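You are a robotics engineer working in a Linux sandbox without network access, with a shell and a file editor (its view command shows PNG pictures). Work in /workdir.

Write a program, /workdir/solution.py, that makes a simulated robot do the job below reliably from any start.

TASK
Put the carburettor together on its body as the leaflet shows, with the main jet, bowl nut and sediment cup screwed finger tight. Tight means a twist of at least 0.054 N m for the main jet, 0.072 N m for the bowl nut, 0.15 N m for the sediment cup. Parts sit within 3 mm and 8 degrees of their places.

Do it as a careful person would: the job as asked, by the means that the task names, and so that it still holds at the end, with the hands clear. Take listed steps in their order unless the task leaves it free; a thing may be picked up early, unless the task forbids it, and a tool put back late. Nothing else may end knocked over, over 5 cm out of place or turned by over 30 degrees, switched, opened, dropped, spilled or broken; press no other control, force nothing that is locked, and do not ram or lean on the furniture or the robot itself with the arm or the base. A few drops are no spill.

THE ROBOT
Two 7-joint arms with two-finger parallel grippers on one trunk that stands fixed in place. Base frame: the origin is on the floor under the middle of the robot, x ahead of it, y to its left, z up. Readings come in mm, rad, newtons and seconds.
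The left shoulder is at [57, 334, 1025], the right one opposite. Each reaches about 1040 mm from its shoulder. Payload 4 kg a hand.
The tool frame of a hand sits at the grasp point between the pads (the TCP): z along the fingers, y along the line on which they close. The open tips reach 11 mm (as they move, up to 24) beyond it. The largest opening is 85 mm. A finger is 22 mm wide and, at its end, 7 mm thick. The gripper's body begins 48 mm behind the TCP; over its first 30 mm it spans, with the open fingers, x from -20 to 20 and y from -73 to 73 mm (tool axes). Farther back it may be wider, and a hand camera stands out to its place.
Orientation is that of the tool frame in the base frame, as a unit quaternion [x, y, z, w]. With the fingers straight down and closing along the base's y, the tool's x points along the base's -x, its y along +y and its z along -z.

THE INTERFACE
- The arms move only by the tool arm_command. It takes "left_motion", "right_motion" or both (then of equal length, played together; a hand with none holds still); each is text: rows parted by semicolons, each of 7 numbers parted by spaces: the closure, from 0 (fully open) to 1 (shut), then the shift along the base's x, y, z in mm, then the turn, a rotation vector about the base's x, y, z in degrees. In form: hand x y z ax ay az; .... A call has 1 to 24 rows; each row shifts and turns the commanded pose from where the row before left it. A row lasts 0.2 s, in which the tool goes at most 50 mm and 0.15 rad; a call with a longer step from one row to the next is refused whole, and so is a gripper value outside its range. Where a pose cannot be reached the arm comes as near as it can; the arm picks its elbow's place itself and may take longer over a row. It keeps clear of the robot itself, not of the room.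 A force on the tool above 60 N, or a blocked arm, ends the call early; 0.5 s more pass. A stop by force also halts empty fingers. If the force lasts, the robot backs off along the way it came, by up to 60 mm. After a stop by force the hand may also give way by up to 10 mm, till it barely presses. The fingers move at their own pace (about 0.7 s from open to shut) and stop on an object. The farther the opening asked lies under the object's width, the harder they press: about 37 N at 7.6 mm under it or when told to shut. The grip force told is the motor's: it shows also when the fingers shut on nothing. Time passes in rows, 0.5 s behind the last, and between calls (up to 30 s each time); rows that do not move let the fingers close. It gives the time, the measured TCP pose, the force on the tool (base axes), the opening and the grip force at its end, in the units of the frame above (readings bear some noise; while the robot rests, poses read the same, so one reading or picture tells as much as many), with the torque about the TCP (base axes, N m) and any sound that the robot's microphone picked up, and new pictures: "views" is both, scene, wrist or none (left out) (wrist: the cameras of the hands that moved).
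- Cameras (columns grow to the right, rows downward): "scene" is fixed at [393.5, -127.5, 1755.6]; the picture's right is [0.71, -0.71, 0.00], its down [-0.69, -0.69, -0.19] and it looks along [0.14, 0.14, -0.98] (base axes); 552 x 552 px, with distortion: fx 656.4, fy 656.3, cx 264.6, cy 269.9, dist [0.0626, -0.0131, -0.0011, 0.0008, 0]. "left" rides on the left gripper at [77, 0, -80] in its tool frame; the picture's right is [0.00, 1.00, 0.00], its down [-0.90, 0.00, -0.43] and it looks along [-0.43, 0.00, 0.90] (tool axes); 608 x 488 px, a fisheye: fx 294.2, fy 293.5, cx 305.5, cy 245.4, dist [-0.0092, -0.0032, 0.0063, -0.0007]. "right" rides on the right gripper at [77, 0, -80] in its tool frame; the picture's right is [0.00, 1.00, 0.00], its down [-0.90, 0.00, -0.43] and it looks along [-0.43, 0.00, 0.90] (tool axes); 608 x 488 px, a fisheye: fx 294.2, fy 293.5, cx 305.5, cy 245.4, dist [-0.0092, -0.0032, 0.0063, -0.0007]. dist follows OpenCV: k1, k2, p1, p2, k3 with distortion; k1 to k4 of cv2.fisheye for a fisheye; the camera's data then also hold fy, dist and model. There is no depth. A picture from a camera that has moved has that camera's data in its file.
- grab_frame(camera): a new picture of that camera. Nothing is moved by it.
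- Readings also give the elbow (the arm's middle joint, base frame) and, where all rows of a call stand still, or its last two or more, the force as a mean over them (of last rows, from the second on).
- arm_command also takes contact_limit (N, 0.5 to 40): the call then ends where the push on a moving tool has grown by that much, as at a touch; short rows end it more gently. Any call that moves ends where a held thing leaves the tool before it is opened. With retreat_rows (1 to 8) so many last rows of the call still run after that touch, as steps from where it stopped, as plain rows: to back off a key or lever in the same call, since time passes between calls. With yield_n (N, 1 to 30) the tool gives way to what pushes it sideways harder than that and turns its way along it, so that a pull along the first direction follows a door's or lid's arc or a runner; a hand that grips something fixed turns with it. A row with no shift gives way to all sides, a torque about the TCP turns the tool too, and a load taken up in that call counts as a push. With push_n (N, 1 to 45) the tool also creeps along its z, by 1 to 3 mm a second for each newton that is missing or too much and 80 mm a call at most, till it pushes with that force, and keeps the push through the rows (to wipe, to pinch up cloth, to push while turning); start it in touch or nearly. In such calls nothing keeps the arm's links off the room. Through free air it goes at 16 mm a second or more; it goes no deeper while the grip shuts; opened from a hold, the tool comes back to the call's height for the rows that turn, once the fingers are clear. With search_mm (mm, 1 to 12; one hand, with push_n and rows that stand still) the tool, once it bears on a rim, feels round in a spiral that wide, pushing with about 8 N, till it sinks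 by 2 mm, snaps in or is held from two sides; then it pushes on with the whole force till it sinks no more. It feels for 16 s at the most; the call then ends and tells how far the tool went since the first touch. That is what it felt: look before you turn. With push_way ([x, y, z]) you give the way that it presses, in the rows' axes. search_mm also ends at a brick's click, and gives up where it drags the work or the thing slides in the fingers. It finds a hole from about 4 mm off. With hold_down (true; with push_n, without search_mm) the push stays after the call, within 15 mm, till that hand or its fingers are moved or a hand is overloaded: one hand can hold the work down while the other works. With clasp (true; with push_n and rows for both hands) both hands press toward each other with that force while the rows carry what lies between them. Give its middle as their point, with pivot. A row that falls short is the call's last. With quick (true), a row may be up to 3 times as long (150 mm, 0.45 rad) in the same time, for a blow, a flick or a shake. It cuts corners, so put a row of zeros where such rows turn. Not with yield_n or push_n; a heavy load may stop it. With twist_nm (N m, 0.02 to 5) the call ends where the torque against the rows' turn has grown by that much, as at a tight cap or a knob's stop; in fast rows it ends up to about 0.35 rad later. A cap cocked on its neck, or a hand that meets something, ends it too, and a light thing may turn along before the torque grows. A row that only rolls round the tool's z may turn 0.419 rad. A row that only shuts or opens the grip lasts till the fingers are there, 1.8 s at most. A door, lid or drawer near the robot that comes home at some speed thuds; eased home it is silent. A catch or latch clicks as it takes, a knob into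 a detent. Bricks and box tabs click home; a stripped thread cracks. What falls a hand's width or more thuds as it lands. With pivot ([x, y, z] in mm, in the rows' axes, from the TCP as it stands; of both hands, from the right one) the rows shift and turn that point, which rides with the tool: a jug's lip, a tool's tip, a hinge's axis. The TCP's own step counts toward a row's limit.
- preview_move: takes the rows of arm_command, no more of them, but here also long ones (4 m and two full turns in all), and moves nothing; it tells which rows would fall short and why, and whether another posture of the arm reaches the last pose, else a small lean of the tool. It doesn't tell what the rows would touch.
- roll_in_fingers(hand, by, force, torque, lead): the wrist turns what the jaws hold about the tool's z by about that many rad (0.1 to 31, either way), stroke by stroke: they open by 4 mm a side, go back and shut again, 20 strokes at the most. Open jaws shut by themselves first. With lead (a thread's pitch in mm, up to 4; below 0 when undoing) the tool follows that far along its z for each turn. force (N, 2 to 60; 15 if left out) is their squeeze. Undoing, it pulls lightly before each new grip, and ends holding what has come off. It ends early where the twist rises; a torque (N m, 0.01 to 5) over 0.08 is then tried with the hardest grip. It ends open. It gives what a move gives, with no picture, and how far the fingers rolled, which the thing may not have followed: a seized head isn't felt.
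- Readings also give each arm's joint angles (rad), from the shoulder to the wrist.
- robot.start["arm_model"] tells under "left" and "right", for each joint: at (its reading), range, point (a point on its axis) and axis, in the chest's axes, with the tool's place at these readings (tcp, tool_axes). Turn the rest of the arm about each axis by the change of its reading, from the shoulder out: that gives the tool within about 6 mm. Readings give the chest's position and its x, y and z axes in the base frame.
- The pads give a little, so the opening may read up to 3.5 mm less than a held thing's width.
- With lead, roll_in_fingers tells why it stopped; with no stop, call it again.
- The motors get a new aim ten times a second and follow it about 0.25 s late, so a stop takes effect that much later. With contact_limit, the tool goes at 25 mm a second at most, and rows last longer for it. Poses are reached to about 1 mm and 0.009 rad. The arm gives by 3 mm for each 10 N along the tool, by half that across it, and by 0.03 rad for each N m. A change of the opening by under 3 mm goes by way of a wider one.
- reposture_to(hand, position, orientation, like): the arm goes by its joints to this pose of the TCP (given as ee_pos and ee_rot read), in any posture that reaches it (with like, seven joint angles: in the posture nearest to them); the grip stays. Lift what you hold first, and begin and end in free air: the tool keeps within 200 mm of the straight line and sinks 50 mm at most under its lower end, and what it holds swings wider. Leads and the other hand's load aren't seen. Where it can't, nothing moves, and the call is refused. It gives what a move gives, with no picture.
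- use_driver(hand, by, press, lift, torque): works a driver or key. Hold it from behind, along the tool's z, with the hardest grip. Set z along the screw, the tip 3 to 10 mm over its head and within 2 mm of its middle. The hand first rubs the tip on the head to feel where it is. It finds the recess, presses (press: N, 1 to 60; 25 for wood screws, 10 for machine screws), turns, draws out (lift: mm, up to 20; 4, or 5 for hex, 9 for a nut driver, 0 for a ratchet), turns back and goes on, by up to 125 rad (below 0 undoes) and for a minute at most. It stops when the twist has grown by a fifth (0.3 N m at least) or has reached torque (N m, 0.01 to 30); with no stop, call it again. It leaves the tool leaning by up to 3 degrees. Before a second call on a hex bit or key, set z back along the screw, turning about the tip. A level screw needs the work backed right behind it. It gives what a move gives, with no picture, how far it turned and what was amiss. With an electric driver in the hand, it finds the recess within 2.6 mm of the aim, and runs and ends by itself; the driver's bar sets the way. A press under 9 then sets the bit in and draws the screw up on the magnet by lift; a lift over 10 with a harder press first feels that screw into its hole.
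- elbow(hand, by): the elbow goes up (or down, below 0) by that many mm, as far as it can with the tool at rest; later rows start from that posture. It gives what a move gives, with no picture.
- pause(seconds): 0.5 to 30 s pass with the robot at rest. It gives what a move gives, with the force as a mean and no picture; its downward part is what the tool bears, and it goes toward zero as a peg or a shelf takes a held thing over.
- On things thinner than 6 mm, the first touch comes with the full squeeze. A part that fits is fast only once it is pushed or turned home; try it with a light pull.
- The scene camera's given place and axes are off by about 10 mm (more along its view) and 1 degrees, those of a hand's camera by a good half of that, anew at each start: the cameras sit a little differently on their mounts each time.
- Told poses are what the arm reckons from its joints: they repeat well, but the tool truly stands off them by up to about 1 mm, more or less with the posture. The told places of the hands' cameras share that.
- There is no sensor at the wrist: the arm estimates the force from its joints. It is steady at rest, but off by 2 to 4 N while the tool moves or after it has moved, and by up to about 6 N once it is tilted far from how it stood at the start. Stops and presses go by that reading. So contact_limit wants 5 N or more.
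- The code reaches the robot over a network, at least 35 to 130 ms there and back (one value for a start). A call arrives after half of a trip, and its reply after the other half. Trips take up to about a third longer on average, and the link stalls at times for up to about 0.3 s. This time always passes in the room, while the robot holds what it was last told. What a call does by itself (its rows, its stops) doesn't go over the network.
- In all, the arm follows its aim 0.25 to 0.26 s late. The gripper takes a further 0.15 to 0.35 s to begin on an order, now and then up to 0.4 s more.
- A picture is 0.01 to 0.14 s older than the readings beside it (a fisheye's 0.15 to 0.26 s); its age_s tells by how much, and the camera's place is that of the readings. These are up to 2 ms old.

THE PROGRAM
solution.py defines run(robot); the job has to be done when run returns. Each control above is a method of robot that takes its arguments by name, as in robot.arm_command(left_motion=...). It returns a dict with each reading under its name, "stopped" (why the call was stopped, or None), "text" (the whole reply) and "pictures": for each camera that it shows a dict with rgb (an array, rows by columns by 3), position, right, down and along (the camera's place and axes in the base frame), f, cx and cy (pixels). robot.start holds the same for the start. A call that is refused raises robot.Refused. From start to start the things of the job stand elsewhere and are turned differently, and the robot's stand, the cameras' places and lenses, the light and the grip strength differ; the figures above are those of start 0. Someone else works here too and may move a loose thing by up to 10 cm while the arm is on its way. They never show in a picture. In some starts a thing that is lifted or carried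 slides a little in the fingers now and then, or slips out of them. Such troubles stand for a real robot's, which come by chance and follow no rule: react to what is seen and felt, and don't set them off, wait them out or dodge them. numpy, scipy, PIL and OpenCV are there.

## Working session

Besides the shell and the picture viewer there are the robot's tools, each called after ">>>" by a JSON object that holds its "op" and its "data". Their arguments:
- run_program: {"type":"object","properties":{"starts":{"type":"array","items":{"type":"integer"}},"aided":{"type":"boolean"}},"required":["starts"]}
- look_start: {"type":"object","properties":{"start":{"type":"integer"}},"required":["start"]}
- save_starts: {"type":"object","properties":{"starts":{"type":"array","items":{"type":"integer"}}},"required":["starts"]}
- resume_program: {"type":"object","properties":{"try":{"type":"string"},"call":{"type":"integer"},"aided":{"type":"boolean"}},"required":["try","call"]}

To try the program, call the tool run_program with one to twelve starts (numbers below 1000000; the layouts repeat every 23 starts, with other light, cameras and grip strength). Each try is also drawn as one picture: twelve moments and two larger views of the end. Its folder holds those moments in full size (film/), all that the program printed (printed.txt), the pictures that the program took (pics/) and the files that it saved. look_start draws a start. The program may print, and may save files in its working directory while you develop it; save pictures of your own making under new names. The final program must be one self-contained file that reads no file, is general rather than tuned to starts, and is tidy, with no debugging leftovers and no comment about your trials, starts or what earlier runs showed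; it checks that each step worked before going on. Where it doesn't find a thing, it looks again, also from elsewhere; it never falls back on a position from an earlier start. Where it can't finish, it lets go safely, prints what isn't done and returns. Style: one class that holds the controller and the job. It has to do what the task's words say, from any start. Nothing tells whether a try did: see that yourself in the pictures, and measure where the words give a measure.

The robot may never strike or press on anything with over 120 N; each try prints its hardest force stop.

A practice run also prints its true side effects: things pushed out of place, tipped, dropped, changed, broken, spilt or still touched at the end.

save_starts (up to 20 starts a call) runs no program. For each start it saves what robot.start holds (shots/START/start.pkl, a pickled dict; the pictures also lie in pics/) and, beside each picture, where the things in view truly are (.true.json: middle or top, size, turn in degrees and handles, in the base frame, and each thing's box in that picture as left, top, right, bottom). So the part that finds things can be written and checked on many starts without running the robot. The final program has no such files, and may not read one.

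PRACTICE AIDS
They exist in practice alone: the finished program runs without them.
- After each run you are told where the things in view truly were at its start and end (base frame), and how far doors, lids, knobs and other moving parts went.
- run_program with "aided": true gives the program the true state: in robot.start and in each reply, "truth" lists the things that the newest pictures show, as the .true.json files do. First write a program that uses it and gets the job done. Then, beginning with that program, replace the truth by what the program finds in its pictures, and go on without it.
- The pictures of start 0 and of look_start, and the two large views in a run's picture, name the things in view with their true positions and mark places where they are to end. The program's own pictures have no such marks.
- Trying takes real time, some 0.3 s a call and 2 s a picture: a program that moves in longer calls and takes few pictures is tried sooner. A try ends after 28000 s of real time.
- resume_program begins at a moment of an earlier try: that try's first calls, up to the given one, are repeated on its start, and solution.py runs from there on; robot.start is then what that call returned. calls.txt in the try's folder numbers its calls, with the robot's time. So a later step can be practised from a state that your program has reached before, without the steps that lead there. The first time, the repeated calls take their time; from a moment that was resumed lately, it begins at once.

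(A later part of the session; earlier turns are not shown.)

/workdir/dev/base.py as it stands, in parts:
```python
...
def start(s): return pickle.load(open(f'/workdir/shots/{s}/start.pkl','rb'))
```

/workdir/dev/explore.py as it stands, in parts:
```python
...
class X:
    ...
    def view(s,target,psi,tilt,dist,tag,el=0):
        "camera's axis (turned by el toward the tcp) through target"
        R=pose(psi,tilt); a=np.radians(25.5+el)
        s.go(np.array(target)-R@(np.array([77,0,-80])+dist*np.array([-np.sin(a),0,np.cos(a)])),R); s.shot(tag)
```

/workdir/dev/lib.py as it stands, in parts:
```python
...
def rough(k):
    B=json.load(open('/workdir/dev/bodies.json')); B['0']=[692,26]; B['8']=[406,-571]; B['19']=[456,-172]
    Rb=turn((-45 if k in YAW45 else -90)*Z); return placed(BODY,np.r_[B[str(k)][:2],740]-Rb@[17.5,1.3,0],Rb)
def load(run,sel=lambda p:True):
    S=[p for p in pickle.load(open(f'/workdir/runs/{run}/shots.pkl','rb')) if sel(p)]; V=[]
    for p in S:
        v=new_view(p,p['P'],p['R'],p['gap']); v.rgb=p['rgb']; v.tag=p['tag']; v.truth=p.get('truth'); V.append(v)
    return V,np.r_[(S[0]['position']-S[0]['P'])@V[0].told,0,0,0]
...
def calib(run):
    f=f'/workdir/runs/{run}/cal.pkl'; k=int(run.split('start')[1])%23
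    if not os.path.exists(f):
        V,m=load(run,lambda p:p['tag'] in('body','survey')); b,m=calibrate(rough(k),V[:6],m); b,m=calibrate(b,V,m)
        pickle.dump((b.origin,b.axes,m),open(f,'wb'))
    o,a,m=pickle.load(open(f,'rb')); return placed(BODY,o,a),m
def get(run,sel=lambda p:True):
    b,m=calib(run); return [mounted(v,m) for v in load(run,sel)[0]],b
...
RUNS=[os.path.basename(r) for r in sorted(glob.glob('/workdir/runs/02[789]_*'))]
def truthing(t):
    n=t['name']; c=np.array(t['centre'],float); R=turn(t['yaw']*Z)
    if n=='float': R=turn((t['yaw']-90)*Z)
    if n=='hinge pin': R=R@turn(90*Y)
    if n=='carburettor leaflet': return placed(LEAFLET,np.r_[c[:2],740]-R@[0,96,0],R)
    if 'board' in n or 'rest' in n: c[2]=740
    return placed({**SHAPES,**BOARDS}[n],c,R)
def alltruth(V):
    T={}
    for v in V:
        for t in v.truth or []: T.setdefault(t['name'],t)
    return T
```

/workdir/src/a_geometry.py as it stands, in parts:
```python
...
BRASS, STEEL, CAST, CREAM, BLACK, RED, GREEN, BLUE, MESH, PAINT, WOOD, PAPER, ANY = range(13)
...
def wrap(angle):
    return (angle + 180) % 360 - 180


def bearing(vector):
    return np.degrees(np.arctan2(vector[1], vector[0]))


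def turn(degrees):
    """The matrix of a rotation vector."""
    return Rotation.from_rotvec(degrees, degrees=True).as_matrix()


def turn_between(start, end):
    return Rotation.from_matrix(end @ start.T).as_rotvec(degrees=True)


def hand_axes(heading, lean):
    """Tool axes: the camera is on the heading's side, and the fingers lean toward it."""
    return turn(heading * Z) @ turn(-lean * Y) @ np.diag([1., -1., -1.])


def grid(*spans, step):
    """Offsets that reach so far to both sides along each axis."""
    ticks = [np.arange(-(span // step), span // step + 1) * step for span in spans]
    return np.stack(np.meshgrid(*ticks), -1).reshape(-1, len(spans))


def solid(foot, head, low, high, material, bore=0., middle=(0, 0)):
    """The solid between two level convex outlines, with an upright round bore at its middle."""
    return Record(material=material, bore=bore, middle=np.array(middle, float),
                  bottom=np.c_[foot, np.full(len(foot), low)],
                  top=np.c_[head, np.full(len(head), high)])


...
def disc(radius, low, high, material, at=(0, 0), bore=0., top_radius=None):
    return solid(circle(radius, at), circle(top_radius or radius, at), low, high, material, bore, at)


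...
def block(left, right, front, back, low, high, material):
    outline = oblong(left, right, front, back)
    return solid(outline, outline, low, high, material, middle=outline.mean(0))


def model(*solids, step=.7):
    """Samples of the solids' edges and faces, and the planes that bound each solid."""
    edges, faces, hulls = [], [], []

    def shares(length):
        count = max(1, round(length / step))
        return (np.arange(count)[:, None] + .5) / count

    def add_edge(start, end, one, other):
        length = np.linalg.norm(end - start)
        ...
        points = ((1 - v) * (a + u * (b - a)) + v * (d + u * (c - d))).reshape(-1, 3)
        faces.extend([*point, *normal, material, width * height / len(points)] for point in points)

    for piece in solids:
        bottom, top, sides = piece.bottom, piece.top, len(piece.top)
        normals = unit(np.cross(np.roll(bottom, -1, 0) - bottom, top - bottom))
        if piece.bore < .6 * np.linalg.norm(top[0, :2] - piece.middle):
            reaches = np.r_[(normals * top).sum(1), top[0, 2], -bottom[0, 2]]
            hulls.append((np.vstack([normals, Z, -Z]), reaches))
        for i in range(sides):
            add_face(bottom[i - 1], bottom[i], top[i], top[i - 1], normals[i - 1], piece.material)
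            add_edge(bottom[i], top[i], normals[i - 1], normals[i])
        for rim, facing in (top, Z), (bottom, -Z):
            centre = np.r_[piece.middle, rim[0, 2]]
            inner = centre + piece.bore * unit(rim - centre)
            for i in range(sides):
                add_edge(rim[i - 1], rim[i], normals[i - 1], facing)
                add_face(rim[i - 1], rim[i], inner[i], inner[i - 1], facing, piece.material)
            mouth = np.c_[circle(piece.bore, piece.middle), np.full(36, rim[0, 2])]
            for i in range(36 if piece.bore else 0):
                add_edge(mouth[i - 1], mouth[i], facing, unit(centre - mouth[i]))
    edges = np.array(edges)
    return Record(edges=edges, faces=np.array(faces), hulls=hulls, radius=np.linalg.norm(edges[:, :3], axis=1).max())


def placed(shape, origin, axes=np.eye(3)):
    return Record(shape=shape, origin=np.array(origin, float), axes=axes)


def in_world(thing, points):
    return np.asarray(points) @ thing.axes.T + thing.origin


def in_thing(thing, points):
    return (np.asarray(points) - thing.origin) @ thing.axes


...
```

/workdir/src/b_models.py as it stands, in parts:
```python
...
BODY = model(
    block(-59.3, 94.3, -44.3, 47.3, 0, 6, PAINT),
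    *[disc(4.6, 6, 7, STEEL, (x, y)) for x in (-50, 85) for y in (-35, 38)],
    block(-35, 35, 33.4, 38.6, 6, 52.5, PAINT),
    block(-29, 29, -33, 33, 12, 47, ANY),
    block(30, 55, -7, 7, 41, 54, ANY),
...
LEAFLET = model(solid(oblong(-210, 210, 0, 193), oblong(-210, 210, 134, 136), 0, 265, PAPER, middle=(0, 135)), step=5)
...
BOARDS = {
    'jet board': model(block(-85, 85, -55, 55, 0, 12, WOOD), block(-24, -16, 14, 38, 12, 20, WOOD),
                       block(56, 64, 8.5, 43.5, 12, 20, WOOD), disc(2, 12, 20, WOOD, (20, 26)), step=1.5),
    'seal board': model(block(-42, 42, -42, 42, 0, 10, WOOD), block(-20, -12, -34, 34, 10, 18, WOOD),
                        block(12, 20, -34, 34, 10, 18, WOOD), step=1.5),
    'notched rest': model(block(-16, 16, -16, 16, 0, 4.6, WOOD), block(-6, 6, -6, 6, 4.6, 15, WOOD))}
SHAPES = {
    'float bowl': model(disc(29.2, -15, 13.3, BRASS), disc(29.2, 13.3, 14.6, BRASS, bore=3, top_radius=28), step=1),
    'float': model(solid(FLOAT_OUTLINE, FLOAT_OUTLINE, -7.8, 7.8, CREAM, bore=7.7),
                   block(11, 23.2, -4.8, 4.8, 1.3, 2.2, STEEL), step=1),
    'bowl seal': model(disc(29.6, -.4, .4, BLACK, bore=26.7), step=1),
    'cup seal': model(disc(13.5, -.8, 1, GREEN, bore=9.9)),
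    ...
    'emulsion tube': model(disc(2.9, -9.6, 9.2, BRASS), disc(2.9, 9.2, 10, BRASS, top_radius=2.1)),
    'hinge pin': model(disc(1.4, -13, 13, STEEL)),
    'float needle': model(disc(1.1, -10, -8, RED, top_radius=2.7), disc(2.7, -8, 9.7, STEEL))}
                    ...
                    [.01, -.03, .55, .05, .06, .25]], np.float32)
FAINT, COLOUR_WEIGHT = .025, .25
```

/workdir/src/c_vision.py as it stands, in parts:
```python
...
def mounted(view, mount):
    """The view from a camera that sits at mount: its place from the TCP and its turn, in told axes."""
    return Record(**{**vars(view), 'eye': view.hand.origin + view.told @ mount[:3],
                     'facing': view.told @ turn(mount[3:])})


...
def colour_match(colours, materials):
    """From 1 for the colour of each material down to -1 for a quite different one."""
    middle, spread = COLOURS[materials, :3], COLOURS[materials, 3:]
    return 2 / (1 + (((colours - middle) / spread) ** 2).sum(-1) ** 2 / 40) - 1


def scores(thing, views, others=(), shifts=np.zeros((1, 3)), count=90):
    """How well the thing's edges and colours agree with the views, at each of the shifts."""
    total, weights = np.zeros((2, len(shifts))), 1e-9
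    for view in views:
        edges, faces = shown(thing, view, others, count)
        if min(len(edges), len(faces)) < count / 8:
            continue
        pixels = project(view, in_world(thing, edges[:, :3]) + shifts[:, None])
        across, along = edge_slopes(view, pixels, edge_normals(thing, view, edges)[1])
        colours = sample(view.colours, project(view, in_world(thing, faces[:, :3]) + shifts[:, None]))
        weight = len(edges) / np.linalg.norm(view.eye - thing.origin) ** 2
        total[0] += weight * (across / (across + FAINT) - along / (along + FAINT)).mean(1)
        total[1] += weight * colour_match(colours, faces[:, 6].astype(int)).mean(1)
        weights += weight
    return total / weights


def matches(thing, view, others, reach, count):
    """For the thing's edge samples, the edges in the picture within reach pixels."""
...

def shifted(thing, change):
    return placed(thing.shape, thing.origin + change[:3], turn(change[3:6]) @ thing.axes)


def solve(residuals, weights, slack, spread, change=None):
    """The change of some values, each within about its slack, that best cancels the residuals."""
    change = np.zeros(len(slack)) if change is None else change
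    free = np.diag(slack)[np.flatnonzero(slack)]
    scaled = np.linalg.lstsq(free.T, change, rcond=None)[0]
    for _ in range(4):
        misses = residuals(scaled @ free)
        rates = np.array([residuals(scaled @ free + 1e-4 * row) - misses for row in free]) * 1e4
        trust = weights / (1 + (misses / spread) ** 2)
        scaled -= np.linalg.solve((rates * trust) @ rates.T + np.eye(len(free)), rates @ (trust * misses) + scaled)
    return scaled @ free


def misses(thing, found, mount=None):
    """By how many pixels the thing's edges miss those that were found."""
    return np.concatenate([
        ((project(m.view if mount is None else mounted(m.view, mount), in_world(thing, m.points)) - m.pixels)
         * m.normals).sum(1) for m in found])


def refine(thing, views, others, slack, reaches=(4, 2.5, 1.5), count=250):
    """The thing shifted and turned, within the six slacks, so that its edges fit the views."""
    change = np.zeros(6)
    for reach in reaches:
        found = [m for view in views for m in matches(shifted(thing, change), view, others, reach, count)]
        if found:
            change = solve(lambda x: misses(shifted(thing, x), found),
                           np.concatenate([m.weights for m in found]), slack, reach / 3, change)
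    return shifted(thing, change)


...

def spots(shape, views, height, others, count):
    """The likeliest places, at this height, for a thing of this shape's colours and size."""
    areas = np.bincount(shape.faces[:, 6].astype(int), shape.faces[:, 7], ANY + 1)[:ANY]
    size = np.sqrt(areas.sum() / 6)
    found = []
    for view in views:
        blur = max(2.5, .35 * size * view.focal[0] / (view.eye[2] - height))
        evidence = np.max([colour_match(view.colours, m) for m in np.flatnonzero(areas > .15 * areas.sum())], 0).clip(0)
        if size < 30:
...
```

View /workdir/start0/pics/000_scene.png

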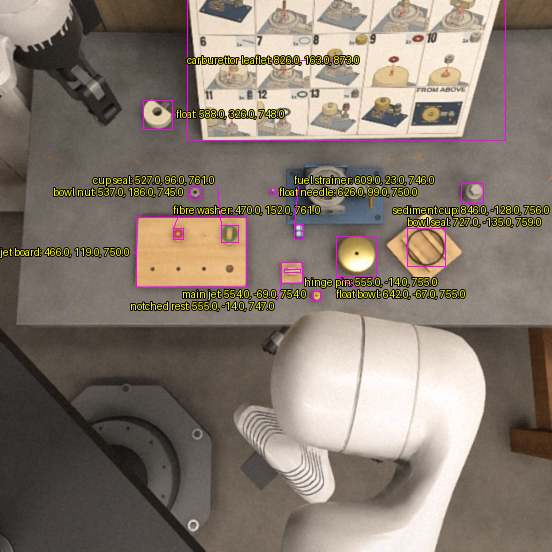

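```bash
cd /workdir; cat dev/sheet.py; cat dev/t2.py; ls runs/028_start0 runs/022_start18 runs/022_start18/film; cat start0/pics/000_scene.json | head -50; python3 -c "
import json
d=json.load(open('shots/18/pics/000_scene.true.json'))
print(d.keys())
for t in d['things']: print(t)
"
```

```text
import sys,pickle,cv2,numpy as np
def sheet(ims,cols,out,labels=None):
    ims=[np.ascontiguousarray(i) for i in ims]
    if labels:
        for i,l in zip(ims,labels): cv2.putText(i,str(l),(4,14),0,0.45,(255,0,255),1)
    h=max(i.shape[0] for i in ims); w=max(i.shape[1] for i in ims)
    ims=[np.pad(i,((0,h-i.shape[0]),(0,w-i.shape[1]),(0,0))) for i in ims]
    while len(ims)%cols: ims.append(ims[0]*0)
    cv2.imwrite(out,np.vstack([np.hstack(ims[i:i+cols]) for i in range(0,len(ims),cols)])[:,:,::-1])
def zoom(im,c,r,k):
    M=np.float32([[k,0,(r-c[0])*k],[0,k,(r-c[1])*k]]); return cv2.warpAffine(im,M,(int(2*r*k),int(2*r*k)),flags=cv2.INTER_CUBIC)
from base import *
def virtual(p,target,half,n=600,up=(0,0,1)):
    "pinhole crop looking at target, half = half width in mm at the target"
    t=np.array(p['position'],float); z=np.array(target)-t; D=np.linalg.norm(z); z/=D
    x=np.cross(z,up); 
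    if np.linalg.norm(x)<0.05: x=np.cross(z,(1,0,0))
    x/=np.linalg.norm(x); y=np.cross(z,x)
    a=(np.arange(n)-n/2+.5)/n*2*half
    G=np.array(target)+a[None,:,None]*x+a[:,None,None]*y
    m=project(p,G).astype(np.float32)
    im=cv2.remap(p['rgb'],m[...,0],m[...,1],cv2.INTER_CUBIC)
    def pr(X):
        d=np.asarray(X,float)-t; s=D/(d@z); return np.stack([(d@x*s/half+1)*n/2-.5,(d@y*s/half+1)*n/2-.5],-1)
    return im,pr
def draw(im,uv,col=(255,0,0)):
    for u in np.reshape(uv,(-1,2)):
        if np.isfinite(u).all() and abs(u).max()<5000: cv2.circle(im,(int(u[0]*16),int(u[1]*16)),12,col,-1,cv2.LINE_AA,4)
def ortho(p,c,z,half,n=600):
    a=(np.arange(n)-n/2+.5)/n*2*half
    G=np.stack(np.broadcast_arrays(c[0]-a[:,None],c[1]-a[None,:],z+0.),-1); m=project(p,G).astype(np.float32)
    return cv2.remap(p['rgb'],m[...,0],m[...,1],cv2.INTER_CUBIC)
from lib import *
for run in RUNS:
    V,b=get(run); T=alltruth(V); S=[v for v in V if v.tag in('body','survey')]; L=truthing(T['carburettor leaflet']); out=[]; t0=time.time()
    for n,sh in {**BOARDS,**SHAPES}.items():
        h={'bowl seal':19,'cup seal':21,'fibre washer':21,'hinge pin':15}.get(n,10); P=np.array(spots(sh,S,740+h,[b,L],40))
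        q=in_thing(b,P); P=P[(abs(q[:,0]-17)<485)&(q[:,1]>-215)&(q[:,1]<265)]
        d=np.linalg.norm((P-T[n]['centre'])[:,:2],axis=1); out.append('%d/%.0f'%(d.argmin(),d.min()))
    print(run,' '.join('%6s'%o for o in out),'%.0fs'%(time.time()-t0))
print(list(BOARDS),list(SHAPES))
runs/022_start18:
calls.txt
film
film.png
log.txt
pics
printed.txt
shots.pkl
solution.py

runs/022_start18/film:
00_728s.png
01_767s.png
02_767s.png
03_808s.png
04_808s.png
05_873s.png
06_873s.png
07_941s.png
08_941s.png
09_993s.png
10_993s.png
11_1042s.png

runs/028_start0:
cal.pkl
calls.txt
film
film.png
log.txt
pics
printed.txt
shots.pkl
solution.py
{"position": [393.5, -127.5, 1755.6], "right": [0.7067, -0.7075, 0.0], "down": [-0.6943, -0.6934, -0.1928], "along": [0.1364, 0.1362, -0.9812], "f": 656.4, "cx": 264.6, "cy": 269.9, "fy": 656.3, "dist": [0.0626, -0.0131, -0.0011, 0.0008, 0], "model": "radial", "age_s": 0.038}dict_keys(['time_s', 'things'])
{'name': 'emulsion tube', 'centre': [425.0, -86.0, 750.0], 'size': [6.0, 6.0, 20.0], 'yaw': 176.0, 'tilt': 0, 'foot_top_z': [740.0, 760.0], 'box': [158, 406, 163, 417]}
{'name': 'float needle', 'centre': [362.0, -418.0, 750.0], 'size': [6.0, 6.0, 20.0], 'yaw': -148.0, 'tilt': 0, 'foot_top_z': [740.0, 760.0], 'box': [327, 323, 331, 333]}
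{'name': 'float', 'centre': [371.0, -473.0, 748.0], 'size': [46.0, 46.0, 16.0], 'yaw': 20.0, 'tilt': 0, 'foot_top_z': [740.0, 756.0], 'box': [331, 304, 357, 324]}
{'name': 'hinge pin', 'centre': [386.0, -357.0, 755.0], 'size': [26.0, 3.0, 3.0], 'yaw': -82.0, 'tilt': 15, 'foot_top_z': [753.0, 756.0], 'box': [291, 333, 301, 342]}
{'name': 'bowl seal', 'centre': [386.0, -603.0, 759.0], 'size': [59.0, 59.0, 2.0], 'yaw': -59.0, 'tilt': 0, 'foot_top_z': [758.0, 760.0], 'box': [365, 265, 396, 283]}
{'name': 'float bowl', 'centre': [530.0, -653.0, 755.0], 'size': [59.0, 59.0, 30.0], 'yaw': -161.0, 'tilt': 0, 'foot_top_z': [740.0, 770.0], 'box': [323, 226, 353, 252]}
{'name': 'fibre washer', 'centre': [490.0, -183.0, 761.0], 'size': [16.0, 16.0, 2.0], 'yaw': -86.0, 'tilt': 0, 'foot_top_z': [760.0, 762.0], 'box': [174, 353, 184, 360]}
{'name': 'fuel strainer', 'centre': [364.0, -168.0, 751.0], 'size': [12.0, 12.0, 22.0], 'yaw': 28.0, 'tilt': 0, 'foot_top_z': [740.0, 762.0], 'box': [222, 395, 230, 410]}
{'name': 'cup seal', 'centre': [496.0, -262.0, 761.0], 'size': [27.0, 27.0, 2.0], 'yaw': -86.0, 'tilt': 0, 'foot_top_z': [760.0, 762.0], 'box': [204, 327, 219, 338]}
{'name': 'main jet', 'centre': [476.0, -74.0, 754.0], 'size': [12.0, 14.0, 28.0], 'yaw': 4.0, 'tilt': 0, 'foot_top_z': [740.0, 768.0], 'box': [129, 391, 138, 405]}
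{'name': 'bowl nut', 'centre': [336.0, -263.0, 745.0], 'size': [14.0, 16.0, 11.0], 'yaw': -138.0, 'tilt': 0, 'foot_top_z': [740.0, 751.0], 'box': [276, 376, 285, 388]}
{'name': 'sediment cup', 'centre': [556.0, -745.0, 756.0], 'size': [26.0, 26.0, 33.0], 'yaw': 43.0, 'tilt': 0, 'foot_top_z': [740.0, 773.0], 'box': [348, 208, 361, 226]}
{'name': 'seal board', 'centre': [386.0, -603.0, 749.0], 'size': [84.0, 84.0, 18.0], 'yaw': -59.0, 'tilt': 0, 'foot_top_z': [740.0, 758.0], 'box': [356, 263, 401, 297]}
{'name': 'notched rest', 'centre': [385.0, -357.0, 747.0], 'size': [32.0, 32.0, 15.0], 'yaw': -82.0, 'tilt': 0, 'foot_top_z': [740.0, 755.0], 'box': [283, 333, 308, 351]}
{'name': 'jet board', 'centre': [465.0, -205.0, 750.0], 'size': [170.0, 110.0, 20.0], 'yaw': -86.0, 'tilt': 0, 'foot_top_z': [740.0, 760.0], 'box': [140, 323, 257, 409]}
{'name': 'carburettor leaflet', 'centre': [690.0, -409.0, 873.0], 'size': [420.0, 193.0, 265.0], 'yaw': -90.0, 'tilt': 0, 'foot_top_z': [740.0, 1005.0], 'box': [73, 101, 303, 334]}
```

```bash
cd /workdir; cat dev/proto.py; echo ------; tail -60 runs/022_start18/solution.py | cut -c1-220; echo -----; tail -30 runs/022_start18/log.txt | cut -c1-260; head -30 dev/drops.txt | cut -c1-200
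```

```text
from explore import *
from kin import Arm
import sys
OFF=np.array([0.1,0.48])
L18=dict(post=(504.84,-405.81),boss=(504.62,-473.81),seat=(489.35,-405.76),tube=(424.7,-87.0),needle=(361.4,-418.9),jet=(476.5,-75.2),nut=(335.8,-264.5),strainer=(364.2,-169.0),cup=(556.1,-745.3),float=(369.9,-473.3),cupseal=(496.0,-263.5),washer=(489.8,-183.8),seal=(386.25,-604.3),bowl=(530.1,-654.3),pin=(385.6,-358))
L={k:np.array(v)+OFF for k,v in L18.items()}
class Pr(X):
    def __init__(s,robot):
        sys.stdout=open('log.txt','w',buffering=1)
        s.robot=robot; s.r=dict(robot.start); s.g={'left':0,'right':0}; s.shots=[]; s.t0=time.time(); s.n=0
        s.arm=Arm(pickle.load(open('/workdir/shots/18/start.pkl','rb')),'right')
        s.aim=None
    def st(s,tag=''):
        r=s.r; h='right'; R=s.R()
        print('%.0f'%r['time_s'],tag,r[h+'_ee_pos'],'psi %.1f lean %.1f'%(s.psi(),np.degrees(np.arccos(-R[2,2]))),'F',r[h+'_wrist_force'],'T',r[h+'_ft_torque'],'gap',r[h+'_finger_gap'],r[h+'_finger_force'],r['stopped'] or '')
    def say(s):
        print('   TEXT:',' | '.join(l for l in s.r['text'].split('\n') if not l.startswith(('left_','right_','chest','time_s'))))
    def rep(s,p,R):
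        az=np.arctan2(p[1]+330,p[0]-60); psi=np.arctan2(R[1,0],R[0,0])
        q,e=s.arm.ik(np.array(p,float),R,[az,0.6,0,1.6,0,1,(psi-az+np.pi)%(2*np.pi)-np.pi])
        s.r=s.robot.reposture_to(hand='right',position=list(map(float,p)),orientation=Rot.from_matrix(R).as_quat().tolist(),like=q.tolist())
    def to(s,xy,h,psi=None,**kw):
        "h: height of closed tips over the table"
        s.go([xy[0],xy[1],764+h],None if psi is None else pose(psi),**kw)
    def fine(s,xy,tol=0.25):
        for i in range(8):
            d=np.array(xy)-s.P()[:2]
            if np.hypot(*d)<tol: break
            s.rows([[s.g['right'],*(d*0.8),0,0,0,0]])
    def over(s,xy,psi,h=150):
        if s.P()[2]<764+h-5: s.to(s.P(),h)
        s.rep([xy[0],xy[1],764+h],pose(psi))
    def gap(s,w): s.grip(float(np.clip(1-w/85,0,1)))
    def down(s,d,lim=6,**kw):
        n=int(abs(d)/2)+1; s.rows([[s.g['right'],0,0,-d/n,0,0,0]]*n,contact_limit=lim,**kw)
    def pic(s,tag,names=()):
        s.pause(); g=s.robot.grab_frame(camera='right'); p=g['pictures']['right']
        p.update(tag=tag,P=s.P(),R=s.R(),gap=s.r['right_finger_gap']); s.shots.append(p); pickle.dump(s.shots,open('shots.pkl','wb')); s.st(tag)
        for t in g.get('truth',[]):
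            if any(n==t['name'] for n in names): print('   TRUE',t['name'],t['centre'],t['yaw'],t['tilt'],t['foot_top_z'])
    def pick(s,xy,psi,h,open_,close,name):
        s.over(xy,psi); s.gap(open_); s.to(xy,h+25,psi); s.to(xy,h); s.fine(xy); s.pic('at',[name]); s.gap(close); s.pic('shut',[name]); s.to(xy,h+40); s.pic('up',[name])
    def exact(s,target,local,R,tol=0.12,ztol=0.35,n=60):
        "bring the tool point local to target by trying nearby aims"
        rng=np.random.default_rng(1); target=np.array(target,float); local=np.array(local,float)
        aim=np.zeros(6); mean=np.zeros(6)
        for i in range(n):
            e=target-(s.P()+s.R()@local); w=Rot.from_matrix(R@s.R().T).as_rotvec()
            if np.hypot(*e[:2])<tol and abs(e[2])<ztol: break
            mean+=(aim+np.r_[e-np.cross(w,s.R()@local),np.degrees(w)]-mean)/(i+1)
            new=mean+(i>0)*rng.uniform(-1,1,6)*[.4,.4,.2,.1,.1,.3]
            s.rows([[s.g['right'],*(new-aim)]]); aim=new
        print('exact',i,e.round(2),np.degrees(w).round(2))
    def exact(s,target,local,R,tol=0.12,n=30):
        target=np.array(target,float); local=np.array(local,float)
        for i in range(n):
            arm=s.R()@local; e=target-(s.P()+arm); w=Rot.from_matrix(R@s.R().T).as_rotvec()
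            if np.hypot(*e[:2])<tol and abs(e[2])<0.6: break
            e0=target-s.P()-R@local
            if np.hypot(*e0[:2])>0.8 or abs(e0[2])>0.6: s.rows([[s.g['right'],*(0.7*e0*[1,1,abs(e0[2])>0.6]),0,0,0]])
            else: s.rows([[s.g['right'],0,0,0,*np.degrees(0.8*np.cross(arm,[*e[:2],0])/(arm@arm))[:2],0]])
        print('exact',i,'miss',(-e).round(2),np.degrees(w).round(2))
------
import sys; sys.path.insert(0,'/workdir/dev')
from proto import *
def run(robot):
    x=Pr(robot); x.g['right']=1-23/85; p=L['boss']
    N='cup seal'
    x.over(p,0); x.to(p,85,0); x.fine(p); x.down(13); x.fine(p); x.down(14); x.pic('down',[N]); x.gap(35); x.to(p,110); x.pic('up',[N])
    N='sediment cup'
    x.pick(L['cup'],-40,10,44,16,N)
    x.over(p,0); x.to(p,100,0); x.fine(p); x.down(18); x.fine(p); x.down(14); x.pic('down',[N])
    for i in range(5):
        x.r=robot.roll_in_fingers(hand='right',by=6.28,force=25,torque=0.22,lead=1.5); x.say(); t=x.r['text']; x.pic('rolled',[N])
        if 'stopped' in t: break
    for tq in (0.22,0.3,0.4,0.6,0.9):
        x.r=robot.roll_in_fingers(hand='right',by=1,force=25,torque=tq,lead=1.5); print(tq); x.say(); x.pic('rolled',[N])
-----
   TRUE sediment cup [505.0, -473.0, 821.0] 78.0 0 [805.0, 838.0]
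   TEXT: fingers rolled: 6.283 | strokes: 3
908 rolled [505.2, -473.3, 838.7] psi -179.5 lean 0.3 F [-0.2, -1.1, -0.1] T [0.11, 0.01, -0.09] gap 38.6 0.1 
   TRUE sediment cup [505.0, -473.0, 820.0] 78.0 0 [804.0, 837.0]
   TEXT: fingers rolled: 6.283 | strokes: 3
942 rolled [505.4, -473.1, 837.9] psi -179.4 lean 0.5 F [-0.6, -0.4, -2.0] T [0.02, -0.07, -0.02] gap 38.6 0.0 
   TRUE sediment cup [505.0, -473.0, 819.0] 77.0 0 [802.0, 835.0]
   TEXT: fingers rolled: 0.035 | strokes: 2 | stopped: the twist at the wrist rose to the torque asked for
956 rolled [505.5, -473.1, 837.8] psi 172.9 lean 0.4 F [-1.1, -0.3, -0.5] T [0.1, -0.09, -0.04] gap 38.6 0.1 
   TRUE sediment cup [505.0, -473.0, 819.0] 69.0 0 [802.0, 835.0]
0.22
   TEXT: fingers rolled: 0.995 | strokes: 3
979 rolled [505.1, -473.0, 838.4] psi 175.5 lean 0.3 F [1.2, -1.5, -0.7] T [0.3, 0.21, -0.09] gap 38.6 0.1 
   TRUE sediment cup [505.0, -473.0, 819.0] 67.0 0 [802.0, 835.0]
0.3
   TEXT: fingers rolled: 0.995 | strokes: 2
994 rolled [505.5, -472.9, 838.5] psi -179.9 lean 0.3 F [-1.2, -0.5, -0.8] T [0.17, -0.1, -0.13] gap 39.4 0.0 
   TRUE sediment cup [505.0, -473.0, 819.0] 67.0 0 [802.0, 835.0]
0.4
   TEXT: fingers rolled: 0.995 | strokes: 2
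1010 rolled [505.7, -472.9, 838.7] psi -176.1 lean 0.5 F [0.5, -1.3, -0.9] T [0.36, 0.1, 0.0] gap 39.4 0.0 
   TRUE sediment cup [505.0, -473.0, 819.0] 66.0 0 [802.0, 835.0]
0.6
   TEXT: fingers rolled: 0.995 | strokes: 2
1026 rolled [506.0, -472.8, 838.7] psi -172.2 lean 0.3 F [-1.0, 0.3, -0.9] T [-0.02, -0.06, -0.13] gap 39.4 0.1 
   TRUE sediment cup [505.0, -473.0, 819.0] 66.0 0 [802.0, 835.0]
0.9
   TEXT: fingers rolled: 0.995 | strokes: 2
1042 rolled [504.6, -473.1, 839.8] psi -167.8 lean 0.3 F [-1.4, -1.5, -2.0] T [0.21, -0.18, -0.13] gap 40.2 0.0 
   TRUE sediment cup [505.0, -473.0, 819.0] 65.0 0 [802.0, 835.0]
[0.6 0. ]
exact 29 miss [0.06 0.03 0.57] [0.8  0.92 0.23]
293 at [485.7, -404.7, 848.3] psi -0.2 lean 1.2 F [0.8, -0.5, 0.2] T [0.13, 0.18, -0.07] gap 0.0 0.2 
298 up [486.4, -404.8, 884.3] psi 59.9 lean 0.3 F [0.5, 0.4, -1.2] T [-0.15, 0.03, -0.02] gap 14.0 0.1 
   TRUE float needle [351.0, -424.0, 743.0] -57.0 90 [740.0, 746.0]
[-0.6  0. ]
exact 29 miss [-0.13 -0.17  0.29] [-0.11 -0.11  0.34]
293 at [485.0, -405.5, 848.2] psi -0.3 lean 0.6 F [-0.1, -0.4, 0.0] T [0.17, -0.02, -0.11] gap 0.0 0.1 
298 up [485.4, -405.2, 884.1] psi 59.9 lean 0.1 F [-0.4, 1.0, -1.8] T [-0.15, -0.07, -0.09] gap 14.0 0.0 
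   TRUE float needle [351.0, -424.0, 743.0] -57.0 90 [740.0, 746.0]
[ 0.  -0.8]
exact 17 miss [-0.09 -0.01 -0.25] [0.11 0.69 0.23]
283 at [485.0, -406.0, 847.5] psi -0.2 lean 0.7 F [0.6, -0.1, -1.3] T [0.03, 0.04, -0.09] gap 0.0 0.1 
289 up [485.9, -406.5, 884.2] psi 59.9 lean 0.2 F [-1.0, -1.0, -2.3] T [0.11, -0.19, -0.17] gap 14.0 0.1 
   TRUE float needle [351.0, -424.0, 743.0] -57.0 90 [740.0, 746.0]
```

```bash
cd /workdir/dev; cat > t3.py <<'E'
from lib import *
names=['hinge pin','bowl seal','fibre washer','cup seal','main jet','bowl nut','emulsion tube','float needle','fuel strainer','float','float bowl','sediment cup']
print('   ',' '.join('%9s'%n[-9:] for n in names))
for k in range(23):
    T={}
    for c in ['scene','left','right']:
        for t in json.load(open(f'/workdir/shots/{k}/pics/000_{c}.true.json'))['things']: T[t['name']]=t
    st=pickle.load(open(f'/workdir/shots/{k}/start.pkl','rb')); sh=np.array([57,-334.]); o=[]
    for n in names:
        if n not in T: o.append('?'); continue
        t=T[n]; d=np.array(t['centre'][:2])-sh; y=T.get({'bowl seal':'seal board','fibre washer':'jet board','cup seal':'jet board'}.get(n,n),t)['yaw']
        s='%.0f'%np.linalg.norm(d)
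        if n in names[:4]: s+='/%.0f'%((y+90-bearing(d)+90)%180-90)
        elif n=='float': s+='/%.0f'%wrap(y+90-bearing(d))
        elif t['tilt']>5: s+='L%.0f'%wrap(y-bearing(d))
        o.append(s)
    b=rough(k); print('%2d '%k,' '.join('%9s'%x for x in o),np.linalg.norm(b.origin[:2]-sh).round(),wrap(bearing(b.axes[:,1])-bearing(b.origin[:2]-sh)).round())
E
python3 t3.py; grep -h "gap" ../runs/02[012]_start18/log.txt | awk '{print $(NF-1),$NF}' | sort | uniq -c | sort -k1nr | head
```

```text
    hinge pin bowl seal re washer  cup seal  main jet  bowl nut sion tube at needle  strainer     float loat bowl iment cup
 0     592/14    699/67    638/-5     637/3       563       708       531       715   657L-76   847/136       643       815 724.0 14.0
 1      637/5    678/46     646/8    662/15       504       513       614       563       695   846/-96       875       794 708.0 23.0
 2     580/23    654/61    701/-2     704/5       603       763       636       598       550    793/55       798       740 725.0 14.0
 3     570/42    680/23     638/2     647/9       652       506       501       512       610  497/-173       802       777 691.0 19.0
 4     318/55    490/58    318/-2    326/12       381       203       206       347       499   426/-96       610       348 388.0 26.0
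 5     603/14    685/15     610/8    627/16       769       694       604       571       609    692/96       801       858 696.0 19.0
 6    362/-61    255/21   553/-60   486/-55       271       279       442       405       433   666/-25       305       309 393.0 -27.0
 7     229/58    417/23    323/-9     321/6       373       295       347       350       316    158/51       555       273 387.0 26.0
 8     339/66    558/51     300/4    316/19       363       216       353       443       453    392/12       710       351 411.0 32.0
 9    319/-27    572/38   490/-15    475/-6       367       374  528L-157     473L5       294    368/15       679       442 456.0 9.0
10    526/-19    602/50    619/-2     622/6       645       773       675       825       658    723/-2       878       758 689.0 19.0
11      286/9    480/66   347/-13     338/1       305       432  280L-157       418       404  191/-144       282       447 367.0 19.0
12     603/16    725/42     566/7    581/14       481       640       453       635       770  678/-128       835       601 662.0 25.0
13     563/42    729/45    576/-1     580/6       583       616       673       706       508   663/-38       589       704 688.0 19.0
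14      599/1    770/54   621/-11    611/-4       481       515       691       498       700    701/-1       591       806 697.0 19.0
15    398/-72   284/-37   593/-49   535/-43   514L175       580       442       360       417  718/-128       527       374 462.0 -30.0
16     265/32    420/59   382/-15    369/-3       442   509L-72       301       442       374    251/79       294       566 416.0 17.0
17      576/4     632/9     622/1     628/8       493       526       703       617  660L-167   630/-63       746       928 690.0 19.0
18     330/12    425/70   459/-15    445/-5       493       288       444       316       349   343/134       571       646 459.0 9.0
19    367/-15    338/11   567/-46   513/-39       635       426       646       612       560   335/-14       453       391 436.0 -24.0
20     272/35    465/46   313/-10     310/5       276       316       366       179       347  265/-160       492       582 388.0 26.0
21    271/-15    482/20   381/-13    371/-0       275       353       237    279L-2       499   490/-16       626       515 415.0 17.0
22     580/15    617/34     641/1     647/8       519       761       528       647       562    767/52       792       732 690.0 19.0
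      3 38.6 0.1
      2 12.1 18.2
      2 16.0 17.5
      2 22.2 0.1
      2 38.6 0.0
      2 39.4 0.0
      1 12.1 18.3
      1 12.1 18.7
      1 14.0 19.1
      1 14.0 19.4
```

```bash
cd /workdir; mkdir -p old; cp -r src old/src_v0; python3 - <<'E'
import re
p='src/a_geometry.py'; s=open(p).read()
s=s.replace('''def hand_axes(heading, lean):''','''def tilt(thing):
    """The angle between a thing's z axis and the upright."""
    return np.degrees(np.arccos(thing.axes[2, 2].clip(-1, 1)))


def hand_axes(heading, lean):''')
s=s.replace('''def model(*solids, step=.7):
    """Samples of the solids' edges and faces, and the planes that bound each solid."""''','''def model(*solids, step=.7, axes=np.eye(3)):
    """Samples of the solids' edges and faces, and the planes that bound each solid, turned to the axes."""''')
s=s.replace("hulls.append((np.vstack([normals, Z, -Z]), reaches))","hulls.append((np.vstack([normals, Z, -Z]) @ axes.T, reaches))")
s=s.replace('''    edges = np.array(edges)
    return Record(edges=edges, faces=np.array(faces), hulls=hulls, radius=np.linalg.norm(edges[:, :3], axis=1).max())''','''    edges, faces = np.array(edges), np.array(faces)
    edges[:, :12] = edges[:, :12] @ np.kron(np.eye(4), axes.T)
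    faces[:, :6] = faces[:, :6] @ np.kron(np.eye(2), axes.T)
    points = np.vstack([edges[:, :3], faces[:, :3]])
    points = points[np.unique((points / step).round(), axis=0, return_index=True)[1]]
    return Record(edges=edges, faces=faces, hulls=hulls, points=points, radius=np.linalg.norm(points, axis=1).max())''')
s=s.replace('''def in_world(thing, points):''','''def resting(shape, point, level, axes):
    """The shape with these axes, over the point and down on the level."""
    return placed(shape, [*point[:2], level - (shape.edges[:, :3] @ axes[2]).min()], axes)


def in_world(thing, points):''')
open(p,'w').write(s)
p='src/b_models.py'; s=open(p).read()
s=s.replace("model(disc(1.4, -13, 13, STEEL))","model(disc(1.4, -13, 13, STEEL), axes=turn(90 * X))")
open(p,'w').write(s)
p='src/c_vision.py'; s=open(p).read()
s=s.replace("""        weight = len(edges) / np.linalg.norm(view.eye - thing.origin) ** 2
        total[0] += weight * (across / (across + FAINT) - along / (along + FAINT)).mean(1)
        total[1] += weight * colour_match(colours, faces[:, 6].astype(int)).mean(1)
        weights += weight
""","""        weight = len(edges) / np.linalg.norm(view.eye - thing.origin) ** 2
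        total[0] += weight * (across / (across + FAINT) - along / (along + FAINT)).mean(1)
        total[1] += weight * colour_match(colours, faces[:, 6].astype(int)).mean(1)
        weights += weight * (.9 + .1 * count / len(edges))
""")
a=s.index('def shifted'); b=s.index('def solve')
s=s[:a]+'''def shifted(thing, change, frame=np.eye(3)):
    """The thing after a shift and a turn that are given in the frame's axes."""
    return placed(thing.shape, thing.origin + frame @ change[:3], turn(frame @ change[3:6]) @ thing.axes)


'''+s[b:]
a=s.index('def refine'); b=s.index('def spots')
s=s[:a]+'''def refine(thing, views, others, slack, reaches=(4, 2.5, 1.5), count=250, frame=np.eye(3)):
    """The thing shifted and turned, within the six slacks, so that its edges fit the views."""
    change = np.zeros(6)
    for reach in reaches:
        found = [m for view in views for m in matches(shifted(thing, change, frame), view, others, reach, count)]
        if found:
            change = solve(lambda x: misses(shifted(thing, x, frame), found),
                           np.concatenate([m.weights for m in found]), slack, reach / 3, change)
    return shifted(thing, change, frame)


def merit(thing, views, others=(), shifts=np.zeros((1, 3)), count=200):
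    return np.array([1, COLOUR_WEIGHT]) @ scores(thing, views, others, shifts, count)


def search(starts, views, others, span, keep=3):
    """The merit of the best fit to the views, and that fit, from starts shifted level by up to span."""
    step = span / 6
    shifts = grid(span, span, 0, step=step)
    options = []
    for thing in starts:
        merits = merit(thing, views, others, shifts, 60)
        options.append((merits.max(), placed(thing.shape, thing.origin + shifts[merits.argmax()], thing.axes)))
    pixels = step * max(view.focal[0] / np.linalg.norm(view.eye - starts[0].origin) for view in views)
    reaches = np.geomspace(max(3, 2 * pixels), 1.5, 3 + int(pixels > 3))
    fits = []
    for _, thing in sorted(options, key=lambda option: -option[0])[:keep]:
        askew = 1 < tilt(thing) < 179
        fit = refine(thing, views, others, [step, step, .2 + askew, 8 * askew, 8 * askew, 8], reaches, 150)
        fits.append((merit(fit, views, others)[0] - ASKEW_DOUBT * (tilt(thing) > 1), fit))
    return max(fits, key=lambda option: option[0])


'''+s[b:]
open(p,'w').write(s)
p='src/b_models.py'; s=open(p).read()
s=s.replace("FAINT, COLOUR_WEIGHT = .025, .25","FAINT, COLOUR_WEIGHT, ASKEW_DOUBT = .025, .25, .03")
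open(p,'w').write(s)
p='dev/lib.py'; s=open(p).read()
s=s.replace("if n=='hinge pin': R=R@turn(90*Y)","if n=='hinge pin': R=R@turn(90*Z)")
open(p,'w').write(s)
E
cd dev; cat > t2.py <<'E'
from lib import *
print({n:len(s.points) for n,s in {**SHAPES,**BOARDS,'b':BODY,'l':LEAFLET}.items()})
PLATE=model(block(-59.3, 94.3, -44.3, 47.3, 0, 6, PAINT),step=4)
ims=[]
for run in RUNS:
    V,m=load(run,lambda p:p['tag'] in('start','overview')); b,_=calib(run); T=alltruth(V); L=truthing(T['carburettor leaflet'])
    for v in V:
        t0=time.time(); v=mounted(v,m); P=spots(PLATE,[v],746,[],4); best=[]
        for p in P:
            st=[placed(BODY,np.r_[p[:2],740]-turn(a*Z)@[17,0,0],turn(a*Z)) for a in range(0,360,15)]
            best.append(search(st,[v],[],60,4))
        best.sort(key=lambda o:-o[0])
        if not best: print(run,v.tag,'none'); continue
        f=best[0][1]
        st=[placed(LEAFLET,in_world(f,[x,85,0]),f.axes) for x in range(-180,181,60)]; ml,l=search(st,[v],[f],60,4)
        print(run,v.tag,np.round([o[0] for o in best],2),f.origin-b.origin,turn_between(b.axes,f.axes)[2].round(1),'| leaflet %.2f'%ml,in_thing(L,l.origin),turn_between(L.axes,l.axes)[2].round(1),'%.0fs'%(time.time()-t0))
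E
python3 t2.py
```

```text
{'float bowl': 4520, 'float': 1839, 'bowl seal': 440, 'cup seal': 700, 'fibre washer': 456, 'sediment cup': 3921, 'fuel strainer': 2328, 'main jet': 1218, 'bowl nut': 690, 'emulsion tube': 988, 'hinge pin': 632, 'float needle': 752, 'jet board': 5574, 'seal board': 2778, 'notched rest': 1976, 'b': 11425, 'l': 4061}Traceback (most recent call last):
  File "/workdir/dev/t2.py", line 6, in <module>
    V,m=load(run,lambda p:p['tag'] in('start','overview')); b,_=calib(run); T=alltruth(V); L=truthing(T['carburettor leaflet'])
                                                                                                      ~^^^^^^^^^^^^^^^^^^^^^^^
KeyError: 'carburettor leaflet'
```

```bash
cd /workdir/dev; cat >> lib.py <<'E'
def starttruth(k):
    T={}
    for c in ['scene','left','right']:
        for t in json.load(open(f'/workdir/shots/{k%23}/pics/000_{c}.true.json'))['things']: T[t['name']]=t
    return T
E
sed -i "s/T=alltruth(V); L=/T={**alltruth(load(run,lambda p:p['tag']=='survey')[0]),**starttruth(int(run.split('start')[1]))}; L=/" t2.py; python3 t2.py | tail -n +2
```

```text
027_start1 overview [0.41 0.4 ] [ 7.24  1.14 -0.03] 0.2 | leaflet 0.50 [ 3.29 10.14  0.  ] 0.7 0s
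027_start8 overview [0.43 0.43 0.1  0.09] [ 0.23 -0.9  -1.18] -1.5 | leaflet 0.52 [2.72 0.28 0.01] -0.4 1s
028_start0 start [0.32 0.32 0.05] [-6.17 -4.32  0.72] 0.4 | leaflet 0.46 [-0.12 -4.32 -0.01] -0.1 1s
028_start0 overview [0.53 0.52 0.09 0.02] [1.96 2.54 0.71] 0.2 | leaflet 0.62 [-2.19  4.41 -0.01] -0.4 1s
028_start11 start [0.54 0.08 0.08] [-8.29 -3.42  0.35] 0.7 | leaflet 0.73 [ 4.59 -6.03  0.  ] -0.0 1s
028_start11 overview [0.48 0.48 0.07 0.07] [7.85 1.65 0.36] -0.0 | leaflet 0.65 [0.91 9.03 0.01] -0.3 1s
028_start15 start [0.58 0.57 0.18 0.1 ] [7.35 1.01 0.32] 0.1 | leaflet 0.60 [-0.05  8.48 -0.  ] -0.2 1s
028_start15 overview [0.53 0.53 0.09] [-6.49 -3.94  0.32] 0.1 | leaflet 0.59 [ 3.76 -6.91  0.  ] -0.0 1s
028_start16 start [0.49 0.48 0.07] [6.8  1.87 0.29] 1.5 | leaflet 0.66 [-1.1   9.26  0.  ] -0.3 1s
028_start16 overview [0.49 0.49 0.24 0.05] [-8.86  0.42  0.27] -0.3 | leaflet 0.54 [ 3.85 -9.64 -0.01] -0.8 1s
028_start20 start [0.52 0.45 0.09 0.09] [-1.12 -0.58 -0.08] 0.1 | leaflet 0.64 [ 1.72 -2.29 -0.03] -0.1 1s
028_start20 overview [0.48 0.48 0.08] [ 2.84  0.43 -0.06] -0.1 | leaflet 0.70 [ 2.32  1.55 -0.01] -0.2 1s
028_start9 start [0.51] [5.52 2.5  0.51] -0.4 | leaflet 0.75 [-1.96  7.42  0.  ] 0.3 0s
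028_start9 overview [0.51 0.43] [-6.81 -1.28  0.5 ] 0.2 | leaflet 0.54 [ 1.53 -6.44 -0.01] -0.3 1s
```

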